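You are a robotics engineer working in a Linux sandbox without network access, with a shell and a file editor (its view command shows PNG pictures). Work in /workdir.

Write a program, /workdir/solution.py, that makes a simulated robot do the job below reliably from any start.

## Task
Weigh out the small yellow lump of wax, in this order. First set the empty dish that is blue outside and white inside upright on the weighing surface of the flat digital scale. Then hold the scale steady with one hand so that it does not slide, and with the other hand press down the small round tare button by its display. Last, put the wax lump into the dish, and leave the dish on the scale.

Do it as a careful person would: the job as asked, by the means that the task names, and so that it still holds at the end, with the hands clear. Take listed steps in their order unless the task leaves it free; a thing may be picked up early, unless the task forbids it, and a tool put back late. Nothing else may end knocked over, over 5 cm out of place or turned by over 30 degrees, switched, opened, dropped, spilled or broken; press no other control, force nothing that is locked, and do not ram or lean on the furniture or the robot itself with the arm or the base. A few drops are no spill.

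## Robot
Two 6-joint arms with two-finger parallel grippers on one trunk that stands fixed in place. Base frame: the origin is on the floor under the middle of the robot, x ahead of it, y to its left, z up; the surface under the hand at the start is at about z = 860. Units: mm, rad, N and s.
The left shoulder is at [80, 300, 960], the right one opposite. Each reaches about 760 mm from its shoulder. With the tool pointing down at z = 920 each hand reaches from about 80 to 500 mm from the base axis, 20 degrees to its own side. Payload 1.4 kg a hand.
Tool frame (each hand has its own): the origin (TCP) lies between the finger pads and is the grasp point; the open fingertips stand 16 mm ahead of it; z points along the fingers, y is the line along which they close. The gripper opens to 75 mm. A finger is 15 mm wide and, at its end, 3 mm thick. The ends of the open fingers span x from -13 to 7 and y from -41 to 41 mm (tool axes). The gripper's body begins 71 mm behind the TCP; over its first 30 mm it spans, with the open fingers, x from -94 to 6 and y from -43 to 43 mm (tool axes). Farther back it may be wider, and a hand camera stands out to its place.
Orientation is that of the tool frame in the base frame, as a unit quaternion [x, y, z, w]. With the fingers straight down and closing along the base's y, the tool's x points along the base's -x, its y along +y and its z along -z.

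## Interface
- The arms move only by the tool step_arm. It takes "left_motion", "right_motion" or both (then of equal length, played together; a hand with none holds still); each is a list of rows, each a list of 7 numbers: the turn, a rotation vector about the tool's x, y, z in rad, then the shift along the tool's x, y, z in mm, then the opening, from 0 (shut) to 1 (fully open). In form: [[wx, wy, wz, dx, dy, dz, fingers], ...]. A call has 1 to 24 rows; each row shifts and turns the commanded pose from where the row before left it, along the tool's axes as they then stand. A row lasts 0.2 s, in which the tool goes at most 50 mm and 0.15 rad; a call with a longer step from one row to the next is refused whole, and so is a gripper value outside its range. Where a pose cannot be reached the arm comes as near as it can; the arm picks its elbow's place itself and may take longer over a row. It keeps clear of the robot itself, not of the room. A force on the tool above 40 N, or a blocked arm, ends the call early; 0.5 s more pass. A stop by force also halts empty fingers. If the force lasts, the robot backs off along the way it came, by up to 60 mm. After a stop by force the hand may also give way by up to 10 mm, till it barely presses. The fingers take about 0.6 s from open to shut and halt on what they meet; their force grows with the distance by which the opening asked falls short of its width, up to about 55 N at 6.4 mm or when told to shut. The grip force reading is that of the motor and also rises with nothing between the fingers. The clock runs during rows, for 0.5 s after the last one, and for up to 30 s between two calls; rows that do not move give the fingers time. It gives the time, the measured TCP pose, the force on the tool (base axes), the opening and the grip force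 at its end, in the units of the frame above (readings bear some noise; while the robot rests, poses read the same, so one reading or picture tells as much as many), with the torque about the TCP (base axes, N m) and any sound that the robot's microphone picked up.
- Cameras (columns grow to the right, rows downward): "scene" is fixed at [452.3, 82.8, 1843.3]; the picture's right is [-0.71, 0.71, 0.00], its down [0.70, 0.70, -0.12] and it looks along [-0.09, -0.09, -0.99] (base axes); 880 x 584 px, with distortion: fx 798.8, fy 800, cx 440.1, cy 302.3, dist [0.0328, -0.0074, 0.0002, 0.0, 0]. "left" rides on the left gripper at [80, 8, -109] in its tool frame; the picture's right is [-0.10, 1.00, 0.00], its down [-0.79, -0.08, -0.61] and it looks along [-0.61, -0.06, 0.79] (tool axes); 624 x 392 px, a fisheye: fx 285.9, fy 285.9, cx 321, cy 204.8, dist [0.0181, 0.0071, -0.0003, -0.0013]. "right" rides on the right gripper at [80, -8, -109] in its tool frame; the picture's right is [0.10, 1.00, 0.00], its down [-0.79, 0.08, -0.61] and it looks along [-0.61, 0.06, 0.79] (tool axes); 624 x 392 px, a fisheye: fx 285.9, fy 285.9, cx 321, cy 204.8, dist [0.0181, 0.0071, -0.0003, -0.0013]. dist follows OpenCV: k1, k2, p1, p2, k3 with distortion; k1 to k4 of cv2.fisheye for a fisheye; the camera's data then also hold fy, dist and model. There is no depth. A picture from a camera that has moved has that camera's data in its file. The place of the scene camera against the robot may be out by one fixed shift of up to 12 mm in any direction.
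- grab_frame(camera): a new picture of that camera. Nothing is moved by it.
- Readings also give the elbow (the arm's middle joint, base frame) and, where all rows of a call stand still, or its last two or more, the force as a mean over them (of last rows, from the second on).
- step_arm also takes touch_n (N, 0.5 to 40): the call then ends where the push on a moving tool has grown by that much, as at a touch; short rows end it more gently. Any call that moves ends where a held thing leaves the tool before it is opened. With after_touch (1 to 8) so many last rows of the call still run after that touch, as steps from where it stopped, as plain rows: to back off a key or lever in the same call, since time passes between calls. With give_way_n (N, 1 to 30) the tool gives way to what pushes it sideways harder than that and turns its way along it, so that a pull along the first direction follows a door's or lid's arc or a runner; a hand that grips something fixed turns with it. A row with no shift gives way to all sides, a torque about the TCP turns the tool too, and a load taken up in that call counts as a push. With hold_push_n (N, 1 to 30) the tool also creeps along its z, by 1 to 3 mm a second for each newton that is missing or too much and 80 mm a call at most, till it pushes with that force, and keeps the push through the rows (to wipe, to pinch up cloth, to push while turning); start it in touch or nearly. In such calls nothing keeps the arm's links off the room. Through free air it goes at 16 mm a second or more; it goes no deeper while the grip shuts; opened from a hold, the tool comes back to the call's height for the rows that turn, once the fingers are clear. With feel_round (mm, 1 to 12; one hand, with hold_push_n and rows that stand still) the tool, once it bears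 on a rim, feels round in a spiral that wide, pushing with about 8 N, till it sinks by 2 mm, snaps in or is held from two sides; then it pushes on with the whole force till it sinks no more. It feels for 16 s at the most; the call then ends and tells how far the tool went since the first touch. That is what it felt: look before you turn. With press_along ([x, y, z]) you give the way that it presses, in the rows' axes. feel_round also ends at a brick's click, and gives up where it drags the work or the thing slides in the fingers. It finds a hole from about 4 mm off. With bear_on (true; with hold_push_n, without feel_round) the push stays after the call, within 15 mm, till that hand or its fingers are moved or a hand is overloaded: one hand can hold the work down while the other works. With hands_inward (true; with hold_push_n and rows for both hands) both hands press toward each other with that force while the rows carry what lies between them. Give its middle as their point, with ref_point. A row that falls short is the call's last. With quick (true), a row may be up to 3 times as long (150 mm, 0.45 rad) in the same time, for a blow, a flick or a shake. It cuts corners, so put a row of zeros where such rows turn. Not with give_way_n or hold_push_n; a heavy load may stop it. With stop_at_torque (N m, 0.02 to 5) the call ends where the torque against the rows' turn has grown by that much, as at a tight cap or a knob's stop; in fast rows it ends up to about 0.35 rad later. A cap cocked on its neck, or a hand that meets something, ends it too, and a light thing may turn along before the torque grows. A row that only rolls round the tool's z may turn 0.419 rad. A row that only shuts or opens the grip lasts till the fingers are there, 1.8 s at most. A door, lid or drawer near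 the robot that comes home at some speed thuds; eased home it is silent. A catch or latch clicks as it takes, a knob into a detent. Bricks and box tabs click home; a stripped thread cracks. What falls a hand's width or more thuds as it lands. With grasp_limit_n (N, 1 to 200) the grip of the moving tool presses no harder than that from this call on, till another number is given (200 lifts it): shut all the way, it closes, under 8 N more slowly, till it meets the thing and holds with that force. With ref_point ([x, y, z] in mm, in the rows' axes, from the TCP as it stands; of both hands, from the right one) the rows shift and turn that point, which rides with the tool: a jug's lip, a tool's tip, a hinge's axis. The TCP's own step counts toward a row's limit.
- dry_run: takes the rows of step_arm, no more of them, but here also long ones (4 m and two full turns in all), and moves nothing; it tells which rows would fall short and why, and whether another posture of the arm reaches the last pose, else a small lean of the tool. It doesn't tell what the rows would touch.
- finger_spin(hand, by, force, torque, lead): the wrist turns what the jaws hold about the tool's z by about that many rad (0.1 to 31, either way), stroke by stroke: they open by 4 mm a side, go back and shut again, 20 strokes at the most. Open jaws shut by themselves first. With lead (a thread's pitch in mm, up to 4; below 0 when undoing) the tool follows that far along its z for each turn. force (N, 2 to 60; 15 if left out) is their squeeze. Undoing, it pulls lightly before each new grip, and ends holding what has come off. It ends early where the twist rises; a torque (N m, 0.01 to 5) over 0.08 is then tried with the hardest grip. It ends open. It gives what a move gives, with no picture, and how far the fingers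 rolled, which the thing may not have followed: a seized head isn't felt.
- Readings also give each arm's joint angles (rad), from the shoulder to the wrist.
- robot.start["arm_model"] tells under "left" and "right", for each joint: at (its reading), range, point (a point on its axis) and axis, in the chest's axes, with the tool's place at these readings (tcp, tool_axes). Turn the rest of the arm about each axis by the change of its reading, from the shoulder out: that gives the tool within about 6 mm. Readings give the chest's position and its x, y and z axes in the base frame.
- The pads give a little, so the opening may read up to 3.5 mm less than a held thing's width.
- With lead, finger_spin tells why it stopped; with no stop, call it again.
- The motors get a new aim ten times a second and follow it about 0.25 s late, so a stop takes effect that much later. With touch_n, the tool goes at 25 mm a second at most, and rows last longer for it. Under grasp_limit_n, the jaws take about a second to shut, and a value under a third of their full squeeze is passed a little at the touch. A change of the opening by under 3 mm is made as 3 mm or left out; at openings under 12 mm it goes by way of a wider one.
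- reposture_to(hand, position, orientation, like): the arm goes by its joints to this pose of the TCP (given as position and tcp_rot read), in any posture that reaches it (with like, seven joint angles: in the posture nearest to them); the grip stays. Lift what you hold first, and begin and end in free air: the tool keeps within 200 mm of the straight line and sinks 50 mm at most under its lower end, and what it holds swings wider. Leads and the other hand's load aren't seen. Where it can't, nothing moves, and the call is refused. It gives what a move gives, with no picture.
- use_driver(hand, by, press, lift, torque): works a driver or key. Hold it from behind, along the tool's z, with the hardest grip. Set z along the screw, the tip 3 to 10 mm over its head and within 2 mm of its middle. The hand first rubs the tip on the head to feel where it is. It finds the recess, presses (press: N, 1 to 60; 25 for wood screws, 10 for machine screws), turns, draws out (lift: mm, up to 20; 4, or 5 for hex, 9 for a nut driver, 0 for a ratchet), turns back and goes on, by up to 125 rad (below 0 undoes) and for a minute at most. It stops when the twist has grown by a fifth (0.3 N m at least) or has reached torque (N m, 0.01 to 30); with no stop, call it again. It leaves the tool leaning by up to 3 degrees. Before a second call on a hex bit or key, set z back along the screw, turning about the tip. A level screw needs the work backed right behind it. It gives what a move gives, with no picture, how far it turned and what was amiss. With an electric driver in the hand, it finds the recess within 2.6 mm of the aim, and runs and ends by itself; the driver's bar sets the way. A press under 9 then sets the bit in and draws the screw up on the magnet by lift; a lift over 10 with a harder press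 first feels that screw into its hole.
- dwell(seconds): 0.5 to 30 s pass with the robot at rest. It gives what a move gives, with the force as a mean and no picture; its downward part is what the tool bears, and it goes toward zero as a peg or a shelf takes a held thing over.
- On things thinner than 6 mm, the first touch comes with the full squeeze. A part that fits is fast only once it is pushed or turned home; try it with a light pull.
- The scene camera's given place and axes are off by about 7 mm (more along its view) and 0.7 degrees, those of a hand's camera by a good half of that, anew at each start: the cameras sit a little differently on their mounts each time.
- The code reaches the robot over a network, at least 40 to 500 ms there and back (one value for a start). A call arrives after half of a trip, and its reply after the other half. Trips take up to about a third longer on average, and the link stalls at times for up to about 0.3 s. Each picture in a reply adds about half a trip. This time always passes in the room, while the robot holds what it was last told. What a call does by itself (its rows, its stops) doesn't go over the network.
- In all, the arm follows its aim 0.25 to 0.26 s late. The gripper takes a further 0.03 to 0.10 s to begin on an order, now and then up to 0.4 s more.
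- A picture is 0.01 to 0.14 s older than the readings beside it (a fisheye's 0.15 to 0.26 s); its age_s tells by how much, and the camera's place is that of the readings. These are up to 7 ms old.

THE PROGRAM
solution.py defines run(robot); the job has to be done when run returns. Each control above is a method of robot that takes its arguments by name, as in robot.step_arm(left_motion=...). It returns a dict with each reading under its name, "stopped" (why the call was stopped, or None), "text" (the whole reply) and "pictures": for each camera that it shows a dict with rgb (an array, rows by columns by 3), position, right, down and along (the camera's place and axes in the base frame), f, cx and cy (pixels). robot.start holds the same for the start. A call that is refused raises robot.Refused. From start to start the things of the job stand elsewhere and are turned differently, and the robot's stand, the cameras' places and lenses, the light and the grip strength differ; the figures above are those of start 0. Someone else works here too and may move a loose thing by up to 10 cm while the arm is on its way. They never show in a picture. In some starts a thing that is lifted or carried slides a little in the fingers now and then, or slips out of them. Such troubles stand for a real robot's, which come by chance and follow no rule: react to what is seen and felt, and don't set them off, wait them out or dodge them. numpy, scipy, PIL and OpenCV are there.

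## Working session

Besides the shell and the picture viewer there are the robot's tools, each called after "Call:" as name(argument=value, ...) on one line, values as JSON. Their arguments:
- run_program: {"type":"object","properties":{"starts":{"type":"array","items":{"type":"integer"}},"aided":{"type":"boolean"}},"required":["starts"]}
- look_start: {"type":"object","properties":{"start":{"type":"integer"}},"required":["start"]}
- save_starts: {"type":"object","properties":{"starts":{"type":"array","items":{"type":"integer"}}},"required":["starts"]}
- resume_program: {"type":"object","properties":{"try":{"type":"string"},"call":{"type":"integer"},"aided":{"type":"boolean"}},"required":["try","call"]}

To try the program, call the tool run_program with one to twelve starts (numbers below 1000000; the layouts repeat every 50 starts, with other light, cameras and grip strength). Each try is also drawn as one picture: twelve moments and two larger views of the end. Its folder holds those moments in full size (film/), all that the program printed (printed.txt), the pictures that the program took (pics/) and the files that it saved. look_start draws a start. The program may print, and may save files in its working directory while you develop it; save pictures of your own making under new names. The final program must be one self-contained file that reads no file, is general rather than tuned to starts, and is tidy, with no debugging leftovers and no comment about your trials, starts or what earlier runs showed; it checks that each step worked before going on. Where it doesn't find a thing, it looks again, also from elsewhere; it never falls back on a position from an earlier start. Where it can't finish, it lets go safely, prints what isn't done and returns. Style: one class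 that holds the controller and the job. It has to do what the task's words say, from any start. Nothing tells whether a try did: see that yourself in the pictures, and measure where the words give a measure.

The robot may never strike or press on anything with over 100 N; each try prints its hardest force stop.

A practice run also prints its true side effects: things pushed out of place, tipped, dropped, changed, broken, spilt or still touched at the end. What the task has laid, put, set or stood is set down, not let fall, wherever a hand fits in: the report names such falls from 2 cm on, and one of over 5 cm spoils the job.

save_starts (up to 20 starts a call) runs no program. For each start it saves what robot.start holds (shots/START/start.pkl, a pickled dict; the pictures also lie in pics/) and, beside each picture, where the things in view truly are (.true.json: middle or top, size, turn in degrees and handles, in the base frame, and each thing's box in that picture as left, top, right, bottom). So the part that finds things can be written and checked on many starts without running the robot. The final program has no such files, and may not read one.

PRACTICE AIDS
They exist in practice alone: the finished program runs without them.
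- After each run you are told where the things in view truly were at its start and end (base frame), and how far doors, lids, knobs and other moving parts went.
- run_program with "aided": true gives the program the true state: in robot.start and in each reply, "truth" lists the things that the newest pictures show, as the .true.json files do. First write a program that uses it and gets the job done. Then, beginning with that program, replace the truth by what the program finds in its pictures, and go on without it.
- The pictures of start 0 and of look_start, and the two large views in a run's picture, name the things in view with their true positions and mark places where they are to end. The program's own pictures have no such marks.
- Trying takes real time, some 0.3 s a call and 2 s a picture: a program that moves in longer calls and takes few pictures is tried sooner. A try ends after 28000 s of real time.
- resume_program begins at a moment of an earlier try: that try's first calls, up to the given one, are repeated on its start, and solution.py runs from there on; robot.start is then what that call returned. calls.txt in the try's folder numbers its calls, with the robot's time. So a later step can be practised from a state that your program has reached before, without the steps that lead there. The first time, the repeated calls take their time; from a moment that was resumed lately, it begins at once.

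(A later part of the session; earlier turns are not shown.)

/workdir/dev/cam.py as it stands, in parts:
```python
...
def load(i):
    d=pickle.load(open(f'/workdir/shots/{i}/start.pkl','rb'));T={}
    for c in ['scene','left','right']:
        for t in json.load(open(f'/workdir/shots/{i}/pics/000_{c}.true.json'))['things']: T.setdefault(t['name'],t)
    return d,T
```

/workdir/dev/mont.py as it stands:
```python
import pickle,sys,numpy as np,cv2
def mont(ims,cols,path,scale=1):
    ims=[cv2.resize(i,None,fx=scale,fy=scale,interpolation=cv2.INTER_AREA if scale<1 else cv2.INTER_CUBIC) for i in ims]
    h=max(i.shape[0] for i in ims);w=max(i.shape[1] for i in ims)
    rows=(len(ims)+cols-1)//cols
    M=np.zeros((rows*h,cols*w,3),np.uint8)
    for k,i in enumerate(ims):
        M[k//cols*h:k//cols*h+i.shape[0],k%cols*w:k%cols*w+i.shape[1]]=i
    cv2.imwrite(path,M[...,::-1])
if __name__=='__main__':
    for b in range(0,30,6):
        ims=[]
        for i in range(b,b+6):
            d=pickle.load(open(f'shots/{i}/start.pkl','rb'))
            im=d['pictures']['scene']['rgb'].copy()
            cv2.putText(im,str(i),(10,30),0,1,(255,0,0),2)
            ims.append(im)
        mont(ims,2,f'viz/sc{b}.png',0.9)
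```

```bash
cd /workdir; cat dev/job.py; cat dev/tail.py; cat dev/mk.sh; cat dev/exp8.py
```

```text
# ---------------------------------------------------------------- the robot

class Weigher:
    """Moves both arms and does the job. A step that goes wrong raises RuntimeError and is tried anew."""

    def __init__(self, robot):
        self.robot = robot
        self.reading = robot.start
        self.arms = {hand: read_arm(robot.start, hand) for hand in HANDS}
        self.opening = dict.fromkeys(HANDS, 1.0)
        self.lag = {hand: np.zeros(6) for hand in HANDS}
        self.shift = dict.fromkeys(HANDS)
        self.load = dict.fromkeys(HANDS)
        self.scale = self.dish = self.wax = self.display = None
        self.pressed = False
        self.press_force = 5
        for hand in HANDS:
            self.hand_view(hand, robot.start["pictures"][hand])

    # Readings and moves

    def pose(self, hand):
        return (np.array(self.reading[f"{hand}_position"], float),
                Rotation.from_quat(self.reading[f"{hand}_tcp_rot"]).as_matrix())

    def joints(self, hand):
        return np.array(self.reading[f"{hand}_joint angles"])[self.arms[hand].used]

    def gap(self, hand):
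        return self.reading[f"{hand}_finger_gap"]

    def fingertip(self, hand):
        tcp, axes = self.pose(hand)
        return tcp + axes @ FINGERTIP[0]

    def play(self, hand, rows, **settings):
        rows = [[*map(float, row), self.opening[hand]] for row in rows]
        for first in range(0, len(rows), 24):
            self.reading = self.robot.step_arm(**{f"{hand}_motion": rows[first:first + 24]}, **settings)
            if self.reading["stopped"]:
                raise RuntimeError(f"the {hand} hand was stopped ({self.reading['stopped']})")

    def grip(self, hand, gap, **settings):
        self.opening[hand] = min(gap / 75, 1.0)
        self.play(hand, np.zeros((4, 6)), **settings)

    def trail(self, hand, change):
        """Note how the joints trail their command after turning by that much."""
        self.lag[hand] = np.clip(self.lag[hand] + 6 * change, -BACKLASH, BACKLASH)
        return self.lag[hand]

    def way(self, hand, tcp, axes, shares):
        """Poses along the straight line to a pose, with the tool turning as its joints can turn it."""
        arm = self.arms[hand]
        here, turned = self.pose(hand)
        first, last = inverse(arm, np.array([here, tcp]), np.array([turned, axes]), lever=40.0)[0]
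        return here + np.outer(shares, tcp - here), forward(arm, first + np.outer(shares, last - first))[1]

    def rows_to(self, hand, tcp, axes, pace):
        """Rows for a straight, eased move, kept within the arm's reach and led by the joints' backlash."""
        arm = self.arms[hand]
        here, turned = self.pose(hand)
        _, frames = self.way(hand, tcp, axes, np.linspace(0, 1, 9))
        twist = length(turn_of(frames[:-1].transpose(0, 2, 1) @ frames[1:])).sum()
        count = int(max(length(tcp - here) / pace, twist / 0.1) * 1.4) + 2
        line, frames = self.way(hand, tcp, axes, (1 - np.cos(np.linspace(0, np.pi, count + 1))) / 2)
        joints, _ = inverse(arm, line, frames, lever=40.0)
        if length(forward(arm, joints)[0] - line).max() > 12:
            raise RuntimeError(f"the way leads out of the {hand} arm's reach")
        lag = self.lag[hand]
        leads = [self.trail(hand, change) - lag for change in np.diff(joints, axis=0)]
        places, frames = forward(arm, joints[1:] + leads)[:2]
        back = np.concatenate([[turned], frames[:-1]]).transpose(0, 2, 1)
        turns = turn_of(back @ frames)
        shifts = (back @ np.diff(places, axis=0, prepend=[here])[..., None])[..., 0]
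        turns *= 0.14 / np.maximum(length(turns), 0.14)[:, None]
        shifts *= 48 / np.maximum(length(shifts), 48)[:, None]
        return np.vstack([np.c_[turns, shifts], np.zeros(6)])

    def move(self, hand, tcp, axes=None, within=12.0, pace=30.0):
        """Go to a pose, and make up for the soft joints until the readings are near it."""
        axes = self.pose(hand)[1] if axes is None else axes
        for _ in range(4):
            self.play(hand, self.rows_to(hand, tcp, axes, pace))
            here = self.pose(hand)[0]
            if apart(here, tcp) < within and abs(here[2] - tcp[2]) < max(within, 6):
                return
        if length(here - tcp) > within + 12:
            raise RuntimeError(f"the {hand} hand does not get to its place")

    def rise(self, hand, height, within=6.0):
        self.move(hand, self.pose(hand)[0] + height * UP, within=within, pace=15.0)

    def bear_down(self, hand, force, expected, **settings):
        """Sink straight down onto what lies about the expected way below, and push on it."""
        (start, axes), joints = self.pose(hand), self.joints(hand)
        self.play(hand, np.zeros((10 + int(expected / 3), 6)), hold_push_n=force,
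                  press_along=[float(part) for part in -UP @ axes], **settings)
        self.trail(hand, self.joints(hand) - joints)
        if start[2] - self.pose(hand)[0][2] > expected + 22:
            raise RuntimeError(f"the {hand} hand found nothing under it")

    def park(self, hand):
        """Lift the hand clear and take it to its side of the table, out of the scene camera's way."""
        tcp, axes = self.pose(hand)
        side = np.array([300.0, 520.0 * HANDS[hand], TABLE_Z + 105])
        if apart(tcp, side) > 30:
            if tcp[2] < TABLE_Z + 85:
                self.move(hand, tcp + (TABLE_Z + 95 - tcp[2]) * (UP + axes[:, 2] / axes[2, 2]) / 2)
            self.move(hand, side, tool_axes(40 * HANDS[hand], 12, 0, 0))

    # Choosing postures

    def heading(self, hand, spot):
        x, y, _ = spot - self.arms[hand].pivots[0]
        return np.degrees(np.arctan2(y, x))

    def room(self, balls, radii):
        """Free space round each ball: to the table, and to the scale and the dish."""
        z = balls[..., 2]
        things = np.full(z.shape, np.inf)
        if self.scale:
            things = np.hypot(beyond_scale(self.scale, balls), np.maximum(z - TABLE_Z - SCALE_HEIGHT, 0))
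        if self.dish:
            over = np.maximum(z - self.dish.at[2], 0)
            things = np.minimum(things, np.hypot(np.maximum(apart(balls, self.dish.at) - DISH_RADIUS, 0), over))
        return z - TABLE_Z - radii, things - radii

    def postures(self, hand, tcp, axes, gap=0.0, cost=0.0, free_fingers=False):
        """Rate poses: within reach with some to spare, upright, with a steep view and room for the hand."""
        arm = self.arms[hand]
        joints, miss = inverse(arm, tcp, axes)
        _, spare = inverse(arm, tcp + 15 * UP + 8 * unit((tcp - arm.pivots[0]) * [1, 1, 0]), axes)
        balls, radii = arm_balls(arm, joints, gap)
        table, things = self.room(balls, radii)
        fingers = 2 * len(FINGER_BALLS)
        room = np.c_[table[:, fingers:], things[:, 0 if free_fingers else fingers:]]
        slant = np.degrees(np.arccos(np.clip(-axes[:, 2, 2], -1, 1)))
        sight = np.degrees(np.arccos(np.clip(axes[:, 2] @ unit(BODY_BALLS[-1, :3] - FINGERTIP[0]), -1, 1)))
        cost = (cost + 20 * miss + 4 * spare + np.maximum(slant - 15, 0) + 0.6 * np.maximum(sight - 30, 0)
                + 3 * np.maximum(22 - room.min(1), 0) + 4 * np.abs(joints - self.joints(hand))[:, 4:].sum(1))
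        return [SimpleNamespace(tcp=tcp[i], axes=axes[i], balls=balls[i], radii=radii, cost=cost[i])
                for i in np.argsort(cost)]

    def rim_posture(self, hand, rim, slack=(0,)):
        """One finger inside the dish's near wall and one outside; the dish may stand nearer by the slack."""
        swing, tilt, nearer = options(range(-30, 31, 10), np.arange(WALL_SLOPE, 47, 2), slack)
        heading = self.heading(hand, rim) + swing
        ahead = turn(np.outer(np.radians(heading), UP))[:, :, 0]
        axes = tool_axes(heading, tilt, 0, 90 * HANDS[hand])
        tcp = rim - ahead * (DISH_RADIUS + nearer[:, None]) - axes @ RIM_GRIP
        return self.postures(hand, tcp, axes, 25, 0.3 * nearer + 0.1 * abs(swing))[0]

    def pinch_posture(self, hand, ground, gap, in_dish=False):
        """Both fingertips on the ground, on either side of a place. Tilted ahead, less of the pads comes low."""
        swing, tilt = options(range(-120, 121, 10), range(0 if in_dish else -24, 47, 3))
        axes = tool_axes(self.heading(hand, ground) + swing, tilt, 0, 0)
        tcp = ground - (axes @ PINCH) * [1, 1, 0] - np.outer((axes[:, 2] @ FINGERTIP.T).min(1), UP)
        return self.postures(hand, tcp, axes, gap, 0.3 * np.maximum(tilt, 0), free_fingers=not in_dish)[0]

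    def poke_postures(self, hand, spot):
        """The shut fingers' lowest edge on a place."""
        tilt, lean, roll = options(range(10, 46, 5), range(-30, 31, 10), range(-90, 91, 30))
        axes = tool_axes(self.heading(hand, spot), tilt, lean, roll)
        return self.postures(hand, spot - lowest_edge(axes), axes)

    def two_hand_postures(self, holder, presser):
        """Postures for holding the scale and pressing its button that keep the hands well apart."""
        holds = self.poke_postures(holder, spot_on(self.scale, HOLD))[:120]
        presses = self.poke_postures(presser, spot_on(self.scale, BUTTON))[:120]
        others = np.array([[press.balls + rise * UP for rise in (0, 30, 60)] for press in presses])
        pairs = []
        for hold in holds:
            between = length(others[..., None, :] - hold.balls) - hold.radii - hold.radii[:, None]
            crowding = 4 * np.maximum(40 - between.min((1, 2, 3)), 0)
            costs = 0.7 * hold.cost + crowding + [press.cost for press in presses]
            pairs.append((costs.min(), hold, presses[costs.argmin()]))
        return min(pairs, key=lambda pair: pair[0])[1:]

    # Looking

    def hand_view(self, hand, picture):
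        view = make_view(picture)
        tcp, axes = self.pose(hand)
        if self.shift[hand] is None and self.gap(hand) > 40:
            self.shift[hand] = camera_shift(view, tcp, axes, self.gap(hand))
        if self.shift[hand] is not None:
            view.at += axes @ self.shift[hand]
        hide_fingers(view, tcp, axes, self.gap(hand))
        view.tip = self.fingertip(hand)
        return view

    def look(self, camera):
        picture = self.robot.grab_frame(camera=camera)["pictures"][camera]
        view = self.hand_view(camera, picture) if camera in HANDS else make_view(picture)
        for hand in HANDS.keys() - {camera}:
            balls, radii = arm_balls(self.arms[hand], self.joints(hand)[None], self.gap(hand))
            for ball, radius in zip(balls[0], radii):
                if (ball - view.at) @ view.axes[:, 2] > 0:
                    size = radius * view.focal[0] / max(length(ball - view.at), radius)
                    cv2.circle(view.free, tuple(int(p) for p in project(view, ball)), int(size), 0, -1)
        return view

    def peek(self, x, y):
        """Hold the nearer hand high over a place for a picture."""
        hand = "left" if y > 0 else "right"
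        posture = self.poke_postures(hand, np.array([x - 60, y + 30 * HANDS[hand], TABLE_Z + 130]))[0]
        self.grip(hand, 75)
        self.move(hand, posture.tcp, posture.axes)
        view = self.look(hand)
        self.park(hand)
        return view

    def views(self):
        yield self.look("scene")
        for place in ([self.scale.at[:2]] if self.scale else []) + LOOKOUTS:
            yield self.peek(*place)

    def support(self, view, point, height):
        """The height of what a thing so high, seen at this point, stands on: the scale or the table."""
        glass = TABLE_Z + SCALE_HEIGHT
        return glass if self.scale and beyond_scale(self.scale, at_height(view, point, glass + height)) == 0 else TABLE_Z

    def see_wax(self, view):
        wax = find_wax(view, TABLE_Z + 20, self.scale.at if self.scale else np.array([550.0, -100.0, TABLE_Z]))
        if wax:
            wax.in_dish = self.dish and apart(at_height(view, wax.at, self.dish.at[2]), self.dish.at) < DISH_RADIUS - 4
            wax.ground = self.dish.at[2] - DISH_DEPTH if wax.in_dish else self.support(view, wax.at, WAX_HEIGHT / 2)
            wax.at = at_height(view, wax.at, wax.ground + WAX_HEIGHT / 2)
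        return wax

    def survey(self, *wanted):
        """Find everything afresh, looking from more places until the wanted things have been seen."""
        self.scale = self.dish = self.wax = self.display = None
        for view in self.views():
            scale = find(view, SCALE)
            if scale:
                scale.at = at_height(view, scale.at, TABLE_Z + SCALE_HEIGHT)
                self.scale, self.display = scale, text_width(view, scale) or self.display
            dish = find(view, DISH)
            if dish:
                dish.at = at_height(view, dish.at, self.support(view, dish.at, DISH_HEIGHT) + DISH_HEIGHT)
                self.dish = dish
            self.wax = self.see_wax(view) or self.wax
            missing = [name for name in wanted if getattr(self, name) is None]
            if not missing:
                return
        raise RuntimeError(f"cannot see the {' or the '.join(missing)}")

    def locate(self, view, kind, guess):
        thing = find(view, kind, guess)
        if thing is None:
            raise RuntimeError(f"the hand cannot see the {'scale' if kind is SCALE else 'dish'}")
        return thing

    def locate_wax(self, view, guess, z):
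        wax = find_wax(view, z, guess.at)
        if wax is None or apart(wax.at, guess.at) > 160:
            raise RuntimeError("the hand cannot see the wax")
        return wax

    def locate_scale_with_dish(self, view, guess):
        scale = self.locate(view, SCALE, guess)
        place = (self.dish.at - self.scale.at) @ turn(self.scale.yaw * UP)
        dish = find(view, DISH, SimpleNamespace(at=spot_on(scale, place), yaw=0.0))
        if apart(scale.at, self.scale.at) > 55 or dish and not on_pan(dish, scale, within=42.0):
            raise RuntimeError("the scale or the dish was moved")
        return scale

    def close_in(self, hand, thing, plan, locate):
        """Hover over a thing and look, then again from lower down; gives the posture for where it is."""
        def hover(height):
            back = posture.axes[:, 2] / posture.axes[2, 2]
            self.move(hand, posture.tcp + height * back, posture.axes, within=8.0)
            found = locate(self.look(hand), thing)
            return found, found.at - thing.at

        posture = plan(thing)
        for _ in range(3):
            thing, change = hover(70)
            steady = length(change[:2]) < 35
            if steady:  # Then the change is the scene camera's error, which all things share.
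                for known in filter(None, (self.scale, self.dish, self.wax)):
                    known.at = known.at + change * [1, 1, 0]
            before, posture = posture, plan(thing)
            if steady and length(turn_of(posture.axes.T @ before.axes)) < 0.6:
                thing, change = hover(30)
                posture.tcp = posture.tcp + change
                if length(change[:2]) < 25:
                    return thing, posture
                break
        raise RuntimeError("a thing was moved as the hand came near")

    # Handling

    def take(self, hand, name, force, widths):
        self.grip(hand, 0, grasp_limit_n=force)
        if not widths[0] < self.gap(hand) < widths[1]:
            self.grip(hand, self.gap(hand) + 20)
            raise RuntimeError(f"the {hand} hand missed the {name}")
        tcp, axes = self.pose(hand)
        self.load[hand] = SimpleNamespace(name=name, thinnest=widths[0], tcp=tcp, axes=axes)

    def holds(self, hand):
        return self.load[hand] and self.gap(hand) > self.load[hand].thinnest

    def carry(self, hand, tcp, axes=None, within=8.0):
        """Go in short stages, which keeps a low load at its height, and make sure that it is still there."""
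        here, turned = self.pose(hand)
        shares = np.linspace(0, 1, int(apart(here, tcp) / 70) + 2)[1:]
        for share, place, frame in zip(shares, *self.way(hand, tcp, turned if axes is None else axes, shares)):
            self.move(hand, place, frame, within if share == 1 else 8.0, pace=16.0)
            if not self.holds(hand):
                raise RuntimeError(f"the {self.load[hand].name} slipped out of the {hand} hand")

    def set_down(self, hand, drop):
        self.bear_down(hand, 1, drop)
        self.grip(hand, self.gap(hand) + 15)
        self.load[hand] = None

    def withdraw(self):
        """Put back whatever is still held, and take both hands away."""
        for hand in sorted(HANDS, key=lambda hand: -self.pose(hand)[0][2]):
            if self.holds(hand):
                self.grip(hand, 0)
            if self.holds(hand):
                origin = self.load[hand]
                self.carry(hand, np.r_[origin.tcp[:2], self.pose(hand)[0][2]], origin.axes)
                self.carry(hand, origin.tcp + 15 * UP)
                self.set_down(hand, 15)
            self.load[hand] = None
            self.park(hand)

    # The job

    def place_dish(self):
        def onto_pan(hand, scale):
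            return self.rim_posture(hand, spot_on(scale, PAN) + DISH_HEIGHT * UP, slack=(0, 8, 16))

        hand = min(HANDS, key=lambda hand: self.rim_posture(hand, self.dish.at).cost + onto_pan(hand, self.scale).cost)
        self.grip(hand, 28)
        dish, posture = self.close_in(hand, self.dish, lambda dish: self.rim_posture(hand, dish.at),
                                      lambda view, dish: self.locate(view, DISH, dish))
        self.move(hand, posture.tcp - 22 * posture.axes[:, 2], posture.axes, within=3.0)
        self.move(hand, posture.tcp, posture.axes, within=7.0, pace=8.0)
        if length(self.locate(self.look(hand), DISH, dish).at - dish.at) > 10:
            raise RuntimeError("the dish's wall is not between the fingers")
        self.take(hand, "dish", 20, (1, 18))

        tcp = self.pose(hand)[0] + (TABLE_Z + SCALE_HEIGHT + DISH_HEIGHT + 20 - self.dish.at[2]) * UP
        self.carry(hand, tcp, within=4.0)
        scale = self.scale
        for _ in range(4):
            posture = onto_pan(hand, scale)
            self.carry(hand, np.r_[posture.tcp[:2], tcp[2]], posture.axes)
            before, scale = scale, self.locate(self.look(hand), SCALE, scale)
            if apart(scale.at, before.at) < 8:
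                return self.set_down(hand, 20)
        raise RuntimeError("the dish does not come over the weighing surface")

    def poke(self, hand, axes, point, scale, force, **settings):
        """Push the shut fingers on a point of the scale; gives the scale as this hand saw it."""
        def plan(scale):
            return SimpleNamespace(tcp=spot_on(scale, point) - lowest_edge(axes), axes=axes)

        self.grip(hand, 0, grasp_limit_n=25)
        scale, _ = self.close_in(hand, scale, plan, self.locate_scale_with_dish)
        self.move(hand, plan(scale).tcp + 12 * UP, axes, within=2.5, pace=10.0)
        self.bear_down(hand, force, 12, **settings)
        return scale

    def tare(self):
        holder, presser = HANDS if spot_on(self.scale, HOLD)[1] > spot_on(self.scale, BUTTON)[1] else reversed(HANDS)
        hold, press = self.two_hand_postures(holder, presser)
        scale = self.poke(holder, hold.axes, HOLD, self.scale, 6, bear_on=True)
        scale.at[2] = self.scale.at[2]
        self.poke(presser, press.axes, BUTTON, scale, self.press_force)
        self.pressed = True
        self.press_force = min(self.press_force + 2, 11)
        self.rise(presser, 30)
        self.robot.dwell(seconds=1.0)

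    def take_wax(self, hand):
        """Set the fingertips down round the lump, check from there that it lies between the pads, and pinch it."""
        ground = self.wax.ground
        self.grip(hand, 40)
        wax, posture = self.close_in(hand, self.wax, lambda wax: self.pinch_posture(hand, np.r_[wax.at[:2], ground], 40),
                                     lambda view, wax: self.locate_wax(view, wax, ground + WAX_HEIGHT / 2))
        over = posture.tcp + 16 * UP
        for allowed in (2.5, 2.5, 3.0, 3.5, 4.0):
            self.move(hand, over, posture.axes, within=2.5, pace=10.0)
            over = self.pose(hand)[0]
            self.bear_down(hand, 1, 16)
            self.grip(hand, 27)
            tcp, axes = self.pose(hand)
            wax = self.locate_wax(self.look(hand), wax, tcp[2] + min(FINGERTIP @ axes[2]))
            off = (wax.at - tcp - axes @ PINCH) * [1, 1, 0]
            if abs(np.cross(off, axes[:, 1])[2]) < allowed and abs(off @ axes[:, 1]) < 5:
                self.take(hand, "wax", 8, (8, 24))
                self.carry(hand, tcp + 12 * UP)
                return self.grip(hand, 0)
            if length(off) > 30:
                break
            over = np.r_[(over + off)[:2], tcp[2] + 14]
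            self.grip(hand, 40)
            self.rise(hand, 14)
        raise RuntimeError("the wax is not between the fingers")

    def place_wax(self):
        def into_dish(hand):
            return self.pinch_posture(hand, self.dish.at - DISH_DEPTH * UP, 20, in_dish=True)

        hand = min(HANDS, key=lambda hand: self.pinch_posture(hand, self.wax.at, 40).cost + into_dish(hand).cost)
        self.take_wax(hand)

        tcp = self.load[hand].tcp + (TABLE_Z + SCALE_HEIGHT + 18 - self.wax.ground) * UP
        self.carry(hand, tcp, within=4.0)
        posture = into_dish(hand)
        way = (posture.tcp - tcp) * [1, 1, 0]
        tcp = tcp + unit(way) * max(length(way) - 85, 0)
        self.carry(hand, tcp, posture.axes)
        self.carry(hand, tcp + DISH_HEIGHT * UP, posture.axes, within=6.0)
        dish = self.dish
        for looks in range(4):
            view = self.look(hand)
            before, dish = dish, self.locate(view, DISH, dish)
            scale = find(view, SCALE, self.scale)
            if scale and not on_pan(dish, scale, within=42.0):
                raise RuntimeError("the dish was moved")
            posture.tcp = posture.tcp + dish.at - before.at
            if looks and apart(dish.at, before.at) < 10:
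                self.carry(hand, posture.tcp + 13 * UP, posture.axes, within=4.0)
                return self.set_down(hand, 13)
            self.carry(hand, posture.tcp + (DISH_DEPTH + 16) * UP, posture.axes, within=6.0)
        raise RuntimeError("the wax does not come over the dish")

    def steps_done(self):
        """How many of the steps hold, as the cameras show it now."""
        self.survey("scale", "dish", *(("display", "wax") if self.pressed else ()))
        filled = self.pressed and self.wax.in_dish
        if not on_pan(self.dish, self.scale, within=55.0 if filled else 36.0):
            self.pressed = filled
            return 0
        if filled:
            return 3
        return 2 if self.pressed and self.display < ZERO_WIDTH[1] else 1

    def run(self):
        done, troubles = 0, 0
        for rounds_left in reversed(range(16)):
            try:
                self.withdraw()
                for hand in HANDS:
                    if self.shift[hand] is None:
                        self.peek(560, 250 * HANDS[hand])
                done = self.steps_done()
                if done == len(STEPS) or troubles > 6 or not rounds_left:
                    break
                (self.place_dish, self.tare, self.place_wax)[done]()
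            except (RuntimeError, self.robot.Refused) as trouble:
                print(f"Trouble: {trouble}.")
                troubles += 1
                if troubles > 8:
                    break
        print("Not done: " + "; ".join(STEPS[done:]) + "." if STEPS[done:] else "The wax is weighed out.")


def run(robot):
    Weigher(robot).run()


# ======== development wrapper ========
import pickle as _pickle, time as _time, traceback as _tb
_LOG = []
_F = open('trace.txt', 'w')
np.set_printoptions(precision=1, suppress=True, linewidth=220)
def _w(*a):
    print(*a, file=_F); _F.flush()
class _Spy:
    def __init__(s, robot):
        s.r = robot; s.start = robot.start; s.Refused = robot.Refused; s.n = 0; s.last = robot.start
    def step_arm(s, **kw):
        s.n += 1
        r = s.last = s.r.step_arm(**kw)
        h = 'left' if 'left_motion' in kw else 'right'
        extra = [l for l in r['text'].split('\n') if l.split(':')[0] not in r or 'sound' in l]
        _w('      #%d t%.1f' % (s.n, r['time_s']), h[0], len(kw[h + '_motion']), {k: v for k, v in kw.items() if 'motion' not in k and k != 'press_along'} or '',
           np.array(r[h + '_position']), 'F', np.array(r[h + '_force']), 'g', r[h + '_finger_gap'], r[h + '_finger_force'], r['stopped'] or '', extra or '')
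        _LOG.append(('step', s.n, kw, {k: v for k, v in r.items() if k != 'pictures'}))
        return r
    def grab_frame(s, camera):
        s.n += 1
        r = s.r.grab_frame(camera=camera)
        T = {t['name']: t for t in r.get('truth', [])}
        _w('      #%d look' % s.n, camera, [(k[-6:], T[k].get('centre'), T[k].get('tilt', T[k].get('now'))) for k in ('weighing dish', 'wax lump', 'pigment scale', 'pigment scale tare button') if k in T] or '')
        _LOG.append(('look', s.n, camera, {k: v for k, v in s.last.items() if k not in ('pictures', 'arm_model')}, r.get('truth')))
        return r
    def dwell(s, **k):
        s.n += 1; return s.r.dwell(**k)
    def __getattr__(s, k): return getattr(s.r, k)
def _short(v):
    if isinstance(v, SimpleNamespace):
        if hasattr(v, 'rgb'): return 'view'
        if hasattr(v, 'edges'): return 'SCALE' if v is SCALE else 'DISH'
        return '<' + ' '.join(f'{k}={_short(x)}' for k, x in vars(v).items() if k in ('at', 'yaw', 'mark', 'share', 'tcp', 'cost', 'axes', 'in_dish')) + '>'
    if isinstance(v, np.ndarray) and v.shape == (3, 3):
        return 'R(slant %.0f hd %.0f x%s)' % (np.degrees(np.arccos(min(1, -v[2, 2]))), np.degrees(np.arctan2(v[1, 2], v[0, 2])), v[:, 0])
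    if isinstance(v, (float, np.floating)): return '%.2f' % v
    if isinstance(v, (tuple, list)): return '(' + ','.join(map(_short, v)) + ')'
    return '' if callable(v) else str(v)
def _wrap(owner, name, pre=False):
    f = owner[name] if isinstance(owner, dict) else getattr(owner, name)
    def g(*a, **k):
        shown = [x for x in a if not isinstance(x, Weigher)]
        if pre: _w(('    ' if name == 'move' else '') + name, *map(_short, shown), k or '')
        out = f(*a, **k)
        if not pre: _w('  ' + name, _short(shown[1]) if name == 'fit' else '', '->', _short(out))
        if name in ('fit', 'find_wax'): _draw(name, a, out)
        return out
    if isinstance(owner, dict): owner[name] = g
    else: setattr(owner, name, g)
def _draw(name, a, out):
    v = a[0]
    if out is None: return
    if name == 'fit':
        uv = out.pixels(a[1].edges((v.at - out.at) @ turn(out.yaw * UP)).points)
        if v.tip is not None: _w('      tip in thing', (v.tip - out.at) @ turn(out.yaw * UP))
    else: uv = project(v, out.at[None])
    _LOG.append(('fit', _SPY[0].n, uv, getattr(out, 'share', 1)))
_SPY = []
for _n in ('fit', 'find_wax', 'text_width', 'camera_shift', 'has_dish_colours'): _wrap(globals(), _n)
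for _n in ('rim_posture', 'pinch_posture', 'two_hand_postures'): _wrap(Weigher, _n)
for _n in ('move', 'place_dish', 'tare', 'place_wax', 'survey', 'withdraw', 'set_down', 'bear_down'): _wrap(Weigher, _n, True)
def run(robot):
    _SPY.append(_Spy(robot))
    try:
        Weigher(_SPY[0]).run()
    except Exception:
        print(_tb.format_exc()[-900:])
    _pickle.dump(_LOG, open('log.pkl', 'wb'))
#!/bin/bash
cd /workdir
if [ "$1" = final ]; then cat dev/core.py dev/job.py > solution.py; else cat dev/core.py dev/job.py dev/tail.py $1 > solution.py; fi
python3 -m py_compile solution.py && wc -l solution.py

def run(robot):
    _SPY.append(_Spy(robot)); W=Weigher(_SPY[0]); shots=[]
    def shot(cam):
        v=W.look(cam); s=find(v,SCALE,W.scale); x,y=np.meshgrid(np.arange(-90,90,.8),np.arange(115,-115,-.8))
        shots.append(sample(v.rgb,s.pixels(np.stack([x,y,0*x],-1).reshape(-1,3)).reshape(*x.shape,2),cv2.INTER_CUBIC))
        cv2.imwrite('shots.png',np.hstack(shots)[...,::-1])
    W.withdraw(); W.survey("scale","dish","wax")
    for f in (W.place_dish,W.place_wax,W.tare):
        for k in range(3):
            try: f(); ok=True
            except RuntimeError as e: print(e); ok=False
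            W.withdraw(); W.survey("scale","dish","wax")
            if ok: break
        shot('scene')
    hand='left';W.grip(hand,28)
    dish, posture = W.close_in(hand, W.dish, lambda dish: W.rim_posture(hand, dish.at), lambda view, dish: W.locate(view, DISH, dish))
    W.move(hand, posture.tcp - 22 * posture.axes[:, 2], posture.axes, within=3.0)
    W.move(hand, posture.tcp, posture.axes, within=7.0, pace=8.0); W.take(hand,'dish',20,(1,18)); W.rise(hand,25); robot.dwell(seconds=2); shot(hand)
    W.set_down(hand,25); W.withdraw(); shot('scene')
    _pickle.dump(_LOG, open('log.pkl', 'wb'))
```

View /workdir/runs/016_start22/shots.png

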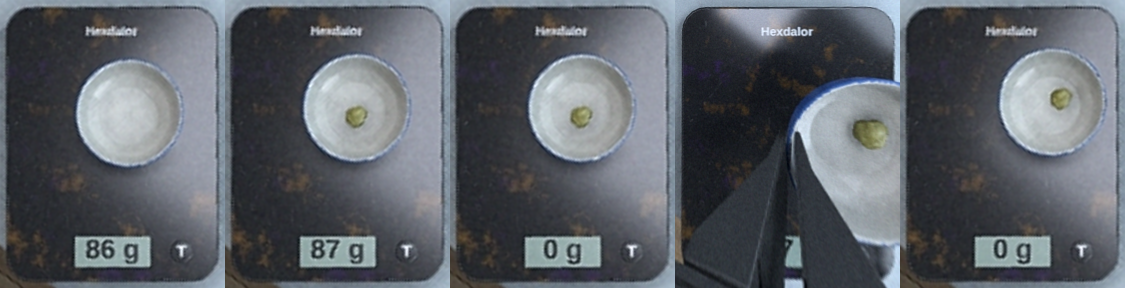

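```bash
cd /workdir; cat dev/ed.py; cat dev/track.py; cat dev/ov.py; cat dev/cam.py; cat dev/t12.py; ls runs/014_start5 runs/014_start5/pics | head -80
```

```text
class Ed:
    def __init__(s,p): s.p=p; s.s=open(p).read()
    def rep(s,a,b):
        assert s.s.count(a)==1,(s.s.count(a),a)
        s.s=s.s.replace(a,b)
    def between(s,a,b,new):
        i=s.s.index(a);j=s.s.index(b,i);s.s=s.s[:i]+new+s.s[j:]
    def save(s): open(s.p,'w').write(s.s)
import sys,re,glob,ast
for pre in sys.argv[1:]:
  for run in sorted(glob.glob('runs/'+pre+'*')):
    print(run);last={};out=[]
    for l in open(run+'/trace.txt'):
        if re.match(r'(place_|tare|set_down)',l): out.append('\n  '+l.split()[0] if l[0]!='s' else 'set')
        m=re.match(r'\s+#(\d+) look (\w+) (\[.*\])',l)
        if m:
            for k,c,t in ast.literal_eval(m[3]):
                if k=='button': continue
                if k in last and max(abs(a-b) for a,b in zip(c,last[k]))>2: out.append('#%s %s%s%s'%(m[1],k.split()[-1],tuple(int(a) for a in c),' t%d'%t if t else ''))
                if k not in last or max(abs(a-b) for a,b in zip(c,last[k]))>2: last[k]=c
        m=re.match(r'\s+#(\d+) .*stopped in(.{45})',l)
        if m: out.append('#%s STOP%s'%(m[1],m[2][20:]))
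        m=re.match(r"\s+#(\d+) .*grasp_limit_n.* g ([\d.]+)",l)
        if m and float(m[2])>0: out.append('#%s gap%s'%(m[1],m[2]))
    print(' '.join(out)[1:])
import sys,pickle,glob,numpy as np,cv2;sys.path.insert(0,'dev')
from mont import mont
run=glob.glob('runs/'+sys.argv[1]+'*')[0];want=[int(a) for a in sys.argv[2].split(',')] if len(sys.argv)>2 and sys.argv[2]!='all' else None
scale=float(sys.argv[3]) if len(sys.argv)>3 else .62
L=pickle.load(open(run+'/log.pkl','rb'));ims=[]
files=iter(sorted(glob.glob(run+'/pics/*.png'))[3:])
for e in L:
    if e[0]=='look': name=next(files)
    if e[0]!='look' or (want and e[1] not in want) or (not want and e[2]=='scene'): continue
    im=cv2.imread(name)[...,::-1].copy()
    for f in L:
        if f[0]=='fit' and f[1]==e[1]:
            for q in f[2]: cv2.circle(im,tuple(np.round(q).astype(int)),1 if len(f[2])>1 else 2,(0,255,0) if f[3]>.55 else (255,0,0),-1)
    if e[2]!='scene': im=im[:330,50:574].copy()
    cv2.putText(im,f'{e[1]} {e[2]}',(5,25),0,.8,(255,0,0),2);ims.append(im)
mont(ims,min(len(ims),max(1,int(1650/(ims[0].shape[1]*scale)))),'viz/a.png',scale)
import numpy as np, cv2, pickle, json
class Cam:
    def __init__(s,p):
        s.rgb=np.asarray(p['rgb']); s.pos=np.array(p['position'],float)
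        u,_,vt=np.linalg.svd(np.array([p['right'],p['down'],p['along']],float).T); s.R=u@vt
        s.K=np.array([[p['f'],0,p['cx']],[0,p.get('fy',p['f']),p['cy']],[0,0,1.]]); s.d=np.array(p['dist'],float); s.fish=p['model']=='fisheye'
    def pix(s,C):
        x,y,z=C[...,0],C[...,1],C[...,2];d=s.d
        if s.fish:
            r=np.hypot(x,y)+1e-9;t=np.arctan2(r,z);t2=t*t
            k=t*(1+t2*(d[0]+t2*(d[1]+t2*(d[2]+t2*d[3]))))/r;a,b=x*k,y*k
        else:
            z=np.maximum(z,1);x=x/z;y=y/z;r2=np.minimum(x*x+y*y,2);k=1+r2*(d[0]+r2*(d[1]+r2*d[4]))
            a=x*k+2*d[2]*x*y+d[3]*(r2+2*x*x);b=y*k+d[2]*(r2+2*y*y)+2*d[3]*x*y
        return np.stack([a*s.K[0,0]+s.K[0,2],b*s.K[1,1]+s.K[1,2]],-1)
    def proj(s,P): return s.pix((np.asarray(P,float)-s.pos)@s.R)
    def ray(s,uv):
        uv=np.asarray(uv,float).reshape(-1,1,2)
        n=(cv2.fisheye.undistortPoints(uv,s.K,s.d) if s.fish else cv2.undistortPoints(uv,s.K,s.d)).reshape(-1,2)
        v=np.c_[n,np.ones(len(n))];return v/np.linalg.norm(v,axis=1)[:,None]
    def plane(s,uv,z):
        v=s.ray(uv)@s.R.T; return s.pos+v*((z-s.pos[2])/v[:,2])[:,None]
    def sample(s,P):
        uv=s.proj(P).astype(np.float32); return cv2.remap(s.rgb,uv[...,0],uv[...,1],cv2.INTER_CUBIC)
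def load(i):
    d=pickle.load(open(f'/workdir/shots/{i}/start.pkl','rb'));T={}
    for c in ['scene','left','right']:
        for t in json.load(open(f'/workdir/shots/{i}/pics/000_{c}.true.json'))['things']: T.setdefault(t['name'],t)
    return d,T
import sys,time,pickle,json,glob;sys.path.insert(0,'dev')
from core import *
from cam import load
np.set_printoptions(precision=2,suppress=True,linewidth=200)
def st(v,dish):
    colours=balanced(v)
    def on_rings(*rings):
        pixels = dish.pixels(np.vstack([outline(z * UP, [r, r], r, 3)[0] for r, z in rings]))
        return sample(colours, pixels)[seen(v, pixels)]
    inside, outside = on_rings((16, 0), (24, 0), (30, 0)), on_rings((41.5, 0), (43, 0), (41, -4), (39, -9))
    r,g,b=np.median(inside,0);return [dish.share,g,r-b,g-(r+b)/2,r-b-np.percentile(outside[:,0]-outside[:,2],5)]
G=[]
for i in range(30):
    d,T=load(i);v=make_view(d['pictures']['scene'])
    for k,g in enumerate(sweep(v,DISH,3)):
        f=fit(v,DISH,g)
        if k==0: G.append(st(v,f))
        elif f.share>.5 and st(v,f)[1]>-1 and abs(st(v,f)[2]-.15)<.3: print(i,f.at,np.array(st(v,f)))
print(np.sort(G,0)[[0,1,2,15,-2,-1]])
for f in sorted(glob.glob('runs/008_start0/pics/*scene.json')):
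    p=json.load(open(f));p['rgb']=cv2.imread(f[:-4]+'png')[...,::-1];v=make_view(p);print(np.array(st(v,fit(v,DISH,sweep(v,DISH,1)[0]))))
runs/014_start5:
calls.txt
film
film.png
log.pkl
pics
printed.txt
solution.py
trace.txt

runs/014_start5/pics:
000_left.json
000_left.png
000_right.json
000_right.png
000_scene.json
000_scene.png
007_scene.json
007_scene.png
013_left.json
013_left.png
016_left.json
016_left.png
021_scene.json
021_scene.png
026_right.json
026_right.png
035_right.json
035_right.png
038_right.json
038_right.png
042_right.json
042_right.png
055_scene.json
055_scene.png
060_right.json
060_right.png
069_left.json
069_left.png
073_scene.json
073_scene.png
078_right.json
078_right.png
086_left.json
086_left.png
088_left.json
088_left.png
094_right.json
094_right.png
097_right.json
097_right.png
111_scene.json
111_scene.png
114_right.json
114_right.png
116_right.json
116_right.png
121_right.json
121_right.png
131_right.json
131_right.png
134_right.json
134_right.png
142_scene.json
142_scene.png
146_right.json
146_right.png
153_left.json
153_left.png
161_right.json
161_right.png
```

```bash
cd /workdir; cat dev/t17.py; cat runs/014_start5/printed.txt; grep -v '^      #[0-9]* t\|    move' runs/014_start5/trace.txt | cut -c1-170 | head -120
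```

```text
import sys,time;sys.path.insert(0,'dev')
exec(open('dev/core.py').read()+open('dev/job.py').read())
from cam import load
d,T=load(8);w=Weigher(SimpleNamespace(start=d));arm=w.arms['right']
print(np.round((arm.pivots-arm.tcp)@arm.axes))
sw=np.arange(0,181,15);print('    ',sw)
for tilt in range(-30,46,5):
    row=[]
    for s in sw:
        r=np.arange(380,700,4.);g=np.c_[arm.pivots[0][0]+r,arm.pivots[0][1]+0*r,860+0*r];ax=tool_axes(s+0*r,tilt,0,0)
        _,m=inverse(arm,g-ax@FINGERTIP[0],ax);row.append(int(r[m<.3].max(initial=0)))
    print('%3d'%tilt,np.array(row))
Trouble: a thing was moved as the hand came near.
Trouble: the right hand was stopped (stopped in row 8 (right hand): the held thing left the tool; the commanded pose is now the measured one).
Trouble: the scale or the dish was moved.
The wax is weighed out.
  camera_shift  -> [1.2 2.8 4.7]
  camera_shift  -> [-1.4 -1.1 -1.8]
withdraw 
survey scale dish 
      #5 look scene [('g dish', [483.0, 162.0, 875.0], 0), ('x lump', [436.0, -369.0, 865.0], 0), (' scale', [507.0, -123.0, 869.0], 0), ('button', [437.0, -197.0, 879.0]
  fit SCALE -> <at=[ 489.9 -129.7  877.3] yaw=-1.32 mark=0.75 share=0.91>
  fit SCALE -> <at=[ 544.5 -114.9  877.2] yaw=1.83 mark=0.37 share=0.43>
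  fit SCALE -> <at=[711.5 -69.1 878.5] yaw=-1.32 mark=0.39 share=0.50>
  text_width  -> 29.00
  fit DISH -> <at=[466.2 155.3 889.7] yaw=0.00 mark=0.73 share=0.83>
  fit DISH -> <at=[689.7  75.3 887.3] yaw=0.00 mark=0.56 share=0.69>
  fit DISH -> <at=[708.5 -90.2 892.4] yaw=0.00 mark=0.33 share=0.42>
  has_dish_colours  -> True
  has_dish_colours  -> False
  find_wax  -> <at=[ 454.7 -380.   880. ] yaw=0.00>
place_dish 
  rim_posture  -> <tcp=[433.  175.3 886.4] axes=R(slant 26 hd -20 x[ 0.3  0.9 -0. ]) cost=22.84>
  rim_posture  -> <tcp=[485.9 -93.3 904.4] axes=R(slant 26 hd -44 x[ 0.7  0.7 -0. ]) cost=22.92>
  rim_posture  -> <tcp=[447.  120.4 886.4] axes=R(slant 26 hd 48 x[ 0.7 -0.7 -0. ]) cost=22.91>
  rim_posture  -> <tcp=[ 475.3 -147.3  904.4] axes=R(slant 26 hd 21 x[ 0.4 -0.9 -0. ]) cost=22.87>
  rim_posture  -> <tcp=[433.  175.3 886.4] axes=R(slant 26 hd -20 x[ 0.3  0.9 -0. ]) cost=22.84>
      #9 look left [('g dish', [483.0, 162.0, 875.0], 0), ('x lump', [436.0, -369.0, 865.0], 0), (' scale', [507.0, -123.0, 869.0], 0), ('button', [437.0, -197.0, 879.0],
  fit DISH -> <at=[489.2 164.4 879.1] yaw=0.00 mark=0.88 share=1.00>
      tip in thing [-83.7  28.8  60.7]
  has_dish_colours  -> True
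  rim_posture  -> <tcp=[454.5 183.7 875.5] axes=R(slant 26 hd -18 x[ 0.3  1.  -0. ]) cost=16.95>
      #11 look left [('g dish', [462.0, 105.0, 875.0], 0), ('x lump', [436.0, -369.0, 865.0], 0), (' scale', [507.0, -123.0, 869.0], 0), ('button', [437.0, -197.0, 879.0]
  fit DISH -> <at=[466.8 109.  877. ] yaw=0.00 mark=0.63 share=1.00>
      tip in thing [-17.6  82.4  19.3]
  has_dish_colours  -> True
withdraw 
survey scale dish 
      #15 look scene [('g dish', [462.0, 105.0, 875.0], 0), ('x lump', [436.0, -369.0, 865.0], 0), (' scale', [507.0, -123.0, 869.0], 0), ('button', [437.0, -197.0, 879.0
  fit SCALE -> <at=[ 489.  -129.3  876.8] yaw=-1.32 mark=0.76 share=0.92>
  fit SCALE -> <at=[ 545.5 -115.   877.6] yaw=1.83 mark=0.37 share=0.43>
  fit SCALE -> <at=[712.4 -69.8 879.1] yaw=-1.32 mark=0.39 share=0.52>
  text_width  -> 29.00
  fit DISH -> <at=[690.5  74.3 887.9] yaw=0.00 mark=0.56 share=0.67>
  fit DISH -> <at=[447.6  95.8 891.7] yaw=0.00 mark=0.45 share=0.55>
  fit DISH -> <at=[706.  -89.1 890.4] yaw=0.00 mark=0.34 share=0.38>
  has_dish_colours  -> False
  find_wax  -> <at=[ 454.7 -380.   880. ] yaw=0.00>
      #19 look right [('g dish', [462.0, 105.0, 875.0], 0), ('x lump', [436.0, -369.0, 865.0], 0), (' scale', [507.0, -123.0, 869.0], 0), ('button', [437.0, -197.0, 879.0
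  fit SCALE -> <at=[ 508.5 -119.4  879. ] yaw=-1.30 mark=0.73 share=0.94>
      tip in thing [ 26.3 -93.9 114.5]
  fit SCALE -> <at=[ 509.6 -116.1  882.6] yaw=1.84 mark=0.54 share=0.81>
      tip in thing [-28.9  95.9 110.9]
  fit SCALE -> <at=[ 342.6 -166.2  883.3] yaw=1.85 mark=0.33 share=0.40>
      tip in thing [-26.3 -78.3 110.3]
  text_width  -> 28.00
  fit DISH -> <at=[459.1 112.3 873.5] yaw=0.00 mark=0.57 share=0.66>
      tip in thing [ -34.1 -282.1  120.1]
  fit DISH -> <at=[803.    9.7 875.6] yaw=0.00 mark=0.57 share=0.77>
      tip in thing [-377.9 -179.5  118. ]
  fit DISH -> <at=[774.6   1.  885.5] yaw=0.00 mark=0.51 share=0.77>
      tip in thing [-349.5 -170.8  108.1]
  has_dish_colours  -> True
  has_dish_colours  -> False
  has_dish_colours  -> False
  find_wax  -> None
place_dish 
  rim_posture  -> <tcp=[424.1 114.9 886.4] axes=R(slant 26 hd -28 x[ 0.5  0.9 -0. ]) cost=22.86>
  rim_posture  -> <tcp=[502.6 -82.3 904.4] axes=R(slant 26 hd -42 x[ 0.7  0.7 -0. ]) cost=22.93>
  rim_posture  -> <tcp=[432.6  56.6 886.4] axes=R(slant 26 hd 45 x[ 0.7 -0.7 -0. ]) cost=22.90>
  rim_posture  -> <tcp=[ 493.2 -135.9  904.4] axes=R(slant 26 hd 22 x[ 0.4 -0.9 -0. ]) cost=22.88>
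  rim_posture  -> <tcp=[432.6  56.6 886.4] axes=R(slant 26 hd 45 x[ 0.7 -0.7 -0. ]) cost=22.92>
      #25 look right [('g dish', [462.0, 105.0, 875.0], 0), ('x lump', [436.0, -369.0, 865.0], 0), (' scale', [507.0, -123.0, 869.0], 0), ('button', [437.0, -197.0, 879.0
  fit DISH -> <at=[459.5 110.8 887.8] yaw=0.00 mark=0.79 share=1.00>
      tip in thing [-42.4 -81.6  57.2]
  has_dish_colours  -> True
  rim_posture  -> <tcp=[438.2  77.4 884.2] axes=R(slant 26 hd 46 x[ 0.7 -0.7 -0. ]) cost=16.90>
      #27 look right [('g dish', [462.0, 105.0, 875.0], 0), ('x lump', [436.0, -369.0, 865.0], 0), (' scale', [507.0, -123.0, 869.0], 0), ('button', [437.0, -197.0, 879.0
  fit DISH -> <at=[459.5 111.7 892.9] yaw=0.00 mark=0.80 share=1.00>
      tip in thing [-23.2 -45.1   8.1]
  has_dish_colours  -> True
      #30 look right [('g dish', [462.0, 105.0, 875.0], 0), ('x lump', [436.0, -369.0, 865.0], 0), (' scale', [507.0, -123.0, 869.0], 0), ('button', [437.0, -197.0, 879.0
  fit DISH -> <at=[460.3 111.3 894.4] yaw=0.00 mark=0.74 share=0.98>
      tip in thing [-15.6 -35.1 -20.9]
  has_dish_colours  -> True
  rim_posture  -> <tcp=[ 498.9 -115.8  904.4] axes=R(slant 26 hd 24 x[ 0.4 -0.9 -0. ]) cost=16.89>
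withdraw 
survey scale dish 
      #40 look scene [('g dish', [540.0, -93.0, 893.0], 0), ('x lump', [436.0, -369.0, 865.0], 0), (' scale', [507.0, -123.0, 869.0], 0), ('button', [437.0, -197.0, 879.0
  fit SCALE -> <at=[ 489.5 -129.4  877. ] yaw=-1.32 mark=0.68 share=0.82>
  fit SCALE -> <at=[712.  -69.9 879. ] yaw=-1.32 mark=0.38 share=0.51>
  fit SCALE -> <at=[ 544.9 -114.7  877.5] yaw=1.83 mark=0.32 share=0.39>
  text_width  -> 41.00
  fit DISH -> <at=[690.3  74.8 887.6] yaw=0.00 mark=0.58 share=0.73>
  fit DISH -> <at=[494.4 -80.7 891.8] yaw=0.00 mark=0.52 share=0.59>
  fit DISH -> <at=[709.2 -84.3 890.9] yaw=0.00 mark=0.30 share=0.38>
  has_dish_colours  -> False
  find_wax  -> <at=[ 454.8 -380.   880. ] yaw=0.00>
      #44 look right [('g dish', [540.0, -93.0, 893.0], 0), ('x lump', [436.0, -369.0, 865.0], 0), (' scale', [507.0, -123.0, 869.0], 0), ('button', [437.0, -197.0, 879.0
  fit SCALE -> <at=[ 509.1 -118.7  880.6] yaw=-1.30 mark=0.73 share=0.93>
      tip in thing [ 27.5 -88.  113.3]
  fit SCALE -> <at=[ 508.7 -118.9  880.5] yaw=-1.30 mark=0.71 share=0.94>
      tip in thing [ 27.5 -87.5 113.4]
  fit SCALE -> <at=[ 510.  -116.1  883.5] yaw=1.84 mark=0.52 share=0.78>
      tip in thing [-29.7  89.6 110.4]
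  text_width  -> 40.00
  fit DISH -> <at=[535.8 -90.8 911.1] yaw=0.00 mark=0.63 share=0.95>
      tip in thing [-104.2  -77.9   82.8]
  fit DISH -> <at=[790.1   9.7 874.8] yaw=0.00 mark=0.57 share=0.80>
      tip in thing [-358.4 -178.5  119.1]
  fit DISH -> <at=[748.  -27.2 898.8] yaw=0.00 mark=0.51 share=0.76>
      tip in thing [-316.3 -141.6   95.1]
  has_dish_colours  -> True
  has_dish_colours  -> False
  has_dish_colours  -> False
  find_wax  -> None
tare 
  two_hand_postures  -> (<tcp=[417.4 -80.7 893. ] axes=R(slant 15 hd -47 x[-1.  -0.2 -0.1]) cost=11.00>,<tcp=[ 439.5 -195.9  895.6] axes=R(slant 14 hd 61 x[-0.7  0.7  0.1
      #50 look left [('g dish', [540.0, -93.0, 893.0], 0), ('x lump', [436.0, -369.0, 865.0], 0), (' scale', [507.0, -123.0, 869.0], 0), ('button', [437.0, -197.0, 879.0]
  fit SCALE -> <at=[ 506.3 -118.4  872.8] yaw=-1.38 mark=0.67 share=0.87>
      tip in thing [-69.2 -93.8  77.6]
  fit DISH -> <at=[537.6 -87.  899. ] yaw=0.00 mark=0.45 share=0.59>
      tip in thing [-136.7   18.3   51.4]
  has_dish_colours  -> False
  fit DISH -> <at=[558.2 -94.1 879.3] yaw=0.00 mark=0.45 share=0.66>
      tip in thing [-157.3   25.3   71.1]
```

```bash
cd /workdir; python3 dev/ov.py 014_start5 15,40 0.9; cat shots/5/pics/000_scene.json | head -c 600; echo; python3 - <<'E'
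import json,glob
import numpy as np
for i in range(30):
    p=json.load(open(f'shots/{i}/pics/000_scene.json'))
    print(i,np.round(p['position']),np.round(p['along'],2),round(p['f']),end=' | ' if i%2==0 else '\n')
E
```

```text
{"position": [1109.2, -420.9, 1211.9], "right": [0.4231, 0.9061, 0.0], "down": [0.2531, -0.1182, -0.9602], "along": [-0.87, 0.4062, -0.2793], "f": 787.3, "cx": 440.1, "cy": 302.3, "fy": 788.4, "dist": [0.0328, -0.0074, 0.0002, 0.0, 0], "model": "radial", "age_s": 0.025}
0 [ 452.   83. 1843.] [-0.09 -0.09 -0.99] 799 | 1 [ 590. -234. 1786.] [-0.14  0.24 -0.96] 708
2 [ 307.  198. 1781.] [ 0.28 -0.23 -0.93] 799 | 3 [ 371.  287. 1757.] [ 0.08 -0.38 -0.92] 799
4 [ 529. -175. 1784.] [-0.14  0.25 -0.96] 748 | 5 [1109. -421. 1212.] [-0.87  0.41 -0.28] 787
6 [ 144. -230. 1790.] [ 0.3   0.34 -0.89] 794 | 7 [ 226.  159. 1764.] [ 0.23 -0.18 -0.96] 799
8 [ 414.  278. 1949.] [ 0.03 -0.22 -0.97] 799 | 9 [ 231.  129. 1773.] [ 0.31 -0.13 -0.94] 799
10 [ 469.  -82. 1812.] [-0.03  0.14 -0.99] 799 | 11 [ 371.  208. 1792.] [ 0.11 -0.24 -0.96] 799
12 [ 326. -234. 1822.] [ 0.19  0.32 -0.93] 716 | 13 [ 215. -178. 1753.] [ 0.27  0.3  -0.91] 599
14 [ 379.  -75. 1810.] [ 0.06  0.18 -0.98] 713 | 15 [ 496.  172. 1809.] [-0.02 -0.21 -0.98] 799
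16 [ 356.    0. 1813.] [ 0.08  0.1  -0.99] 721 | 17 [ 618. -222. 1800.] [-0.18  0.29 -0.94] 568
18 [ 559.   97. 1899.] [-0.17 -0.19 -0.97] 777 | 19 [  45.   72. 1770.] [ 0.4  -0.09 -0.91] 799
20 [ 793. -142. 1817.] [-0.34  0.08 -0.94] 761 | 21 [ 296.   82. 1796.] [ 0.17 -0.1  -0.98] 799
22 [ 347. -182. 2231.] [ 0.02  0.11 -0.99] 799 | 23 [ 426. -116. 1818.] [-0.12  0.21 -0.97] 614
24 [ 610.   80. 1796.] [-0.33 -0.06 -0.94] 771 | 25 [ 198.  126. 1767.] [ 0.32 -0.15 -0.93] 799
26 [ 402.  192. 1941.] [-0.   -0.12 -0.99] 799 | 27 [ 313. -123. 1885.] [ 0.09  0.06 -0.99] 799
28 [ 818.   95. 1765.] [-0.41 -0.08 -0.91] 787 | 29 [ 247.  -43. 1829.] [ 0.21  0.07 -0.98] 709
```

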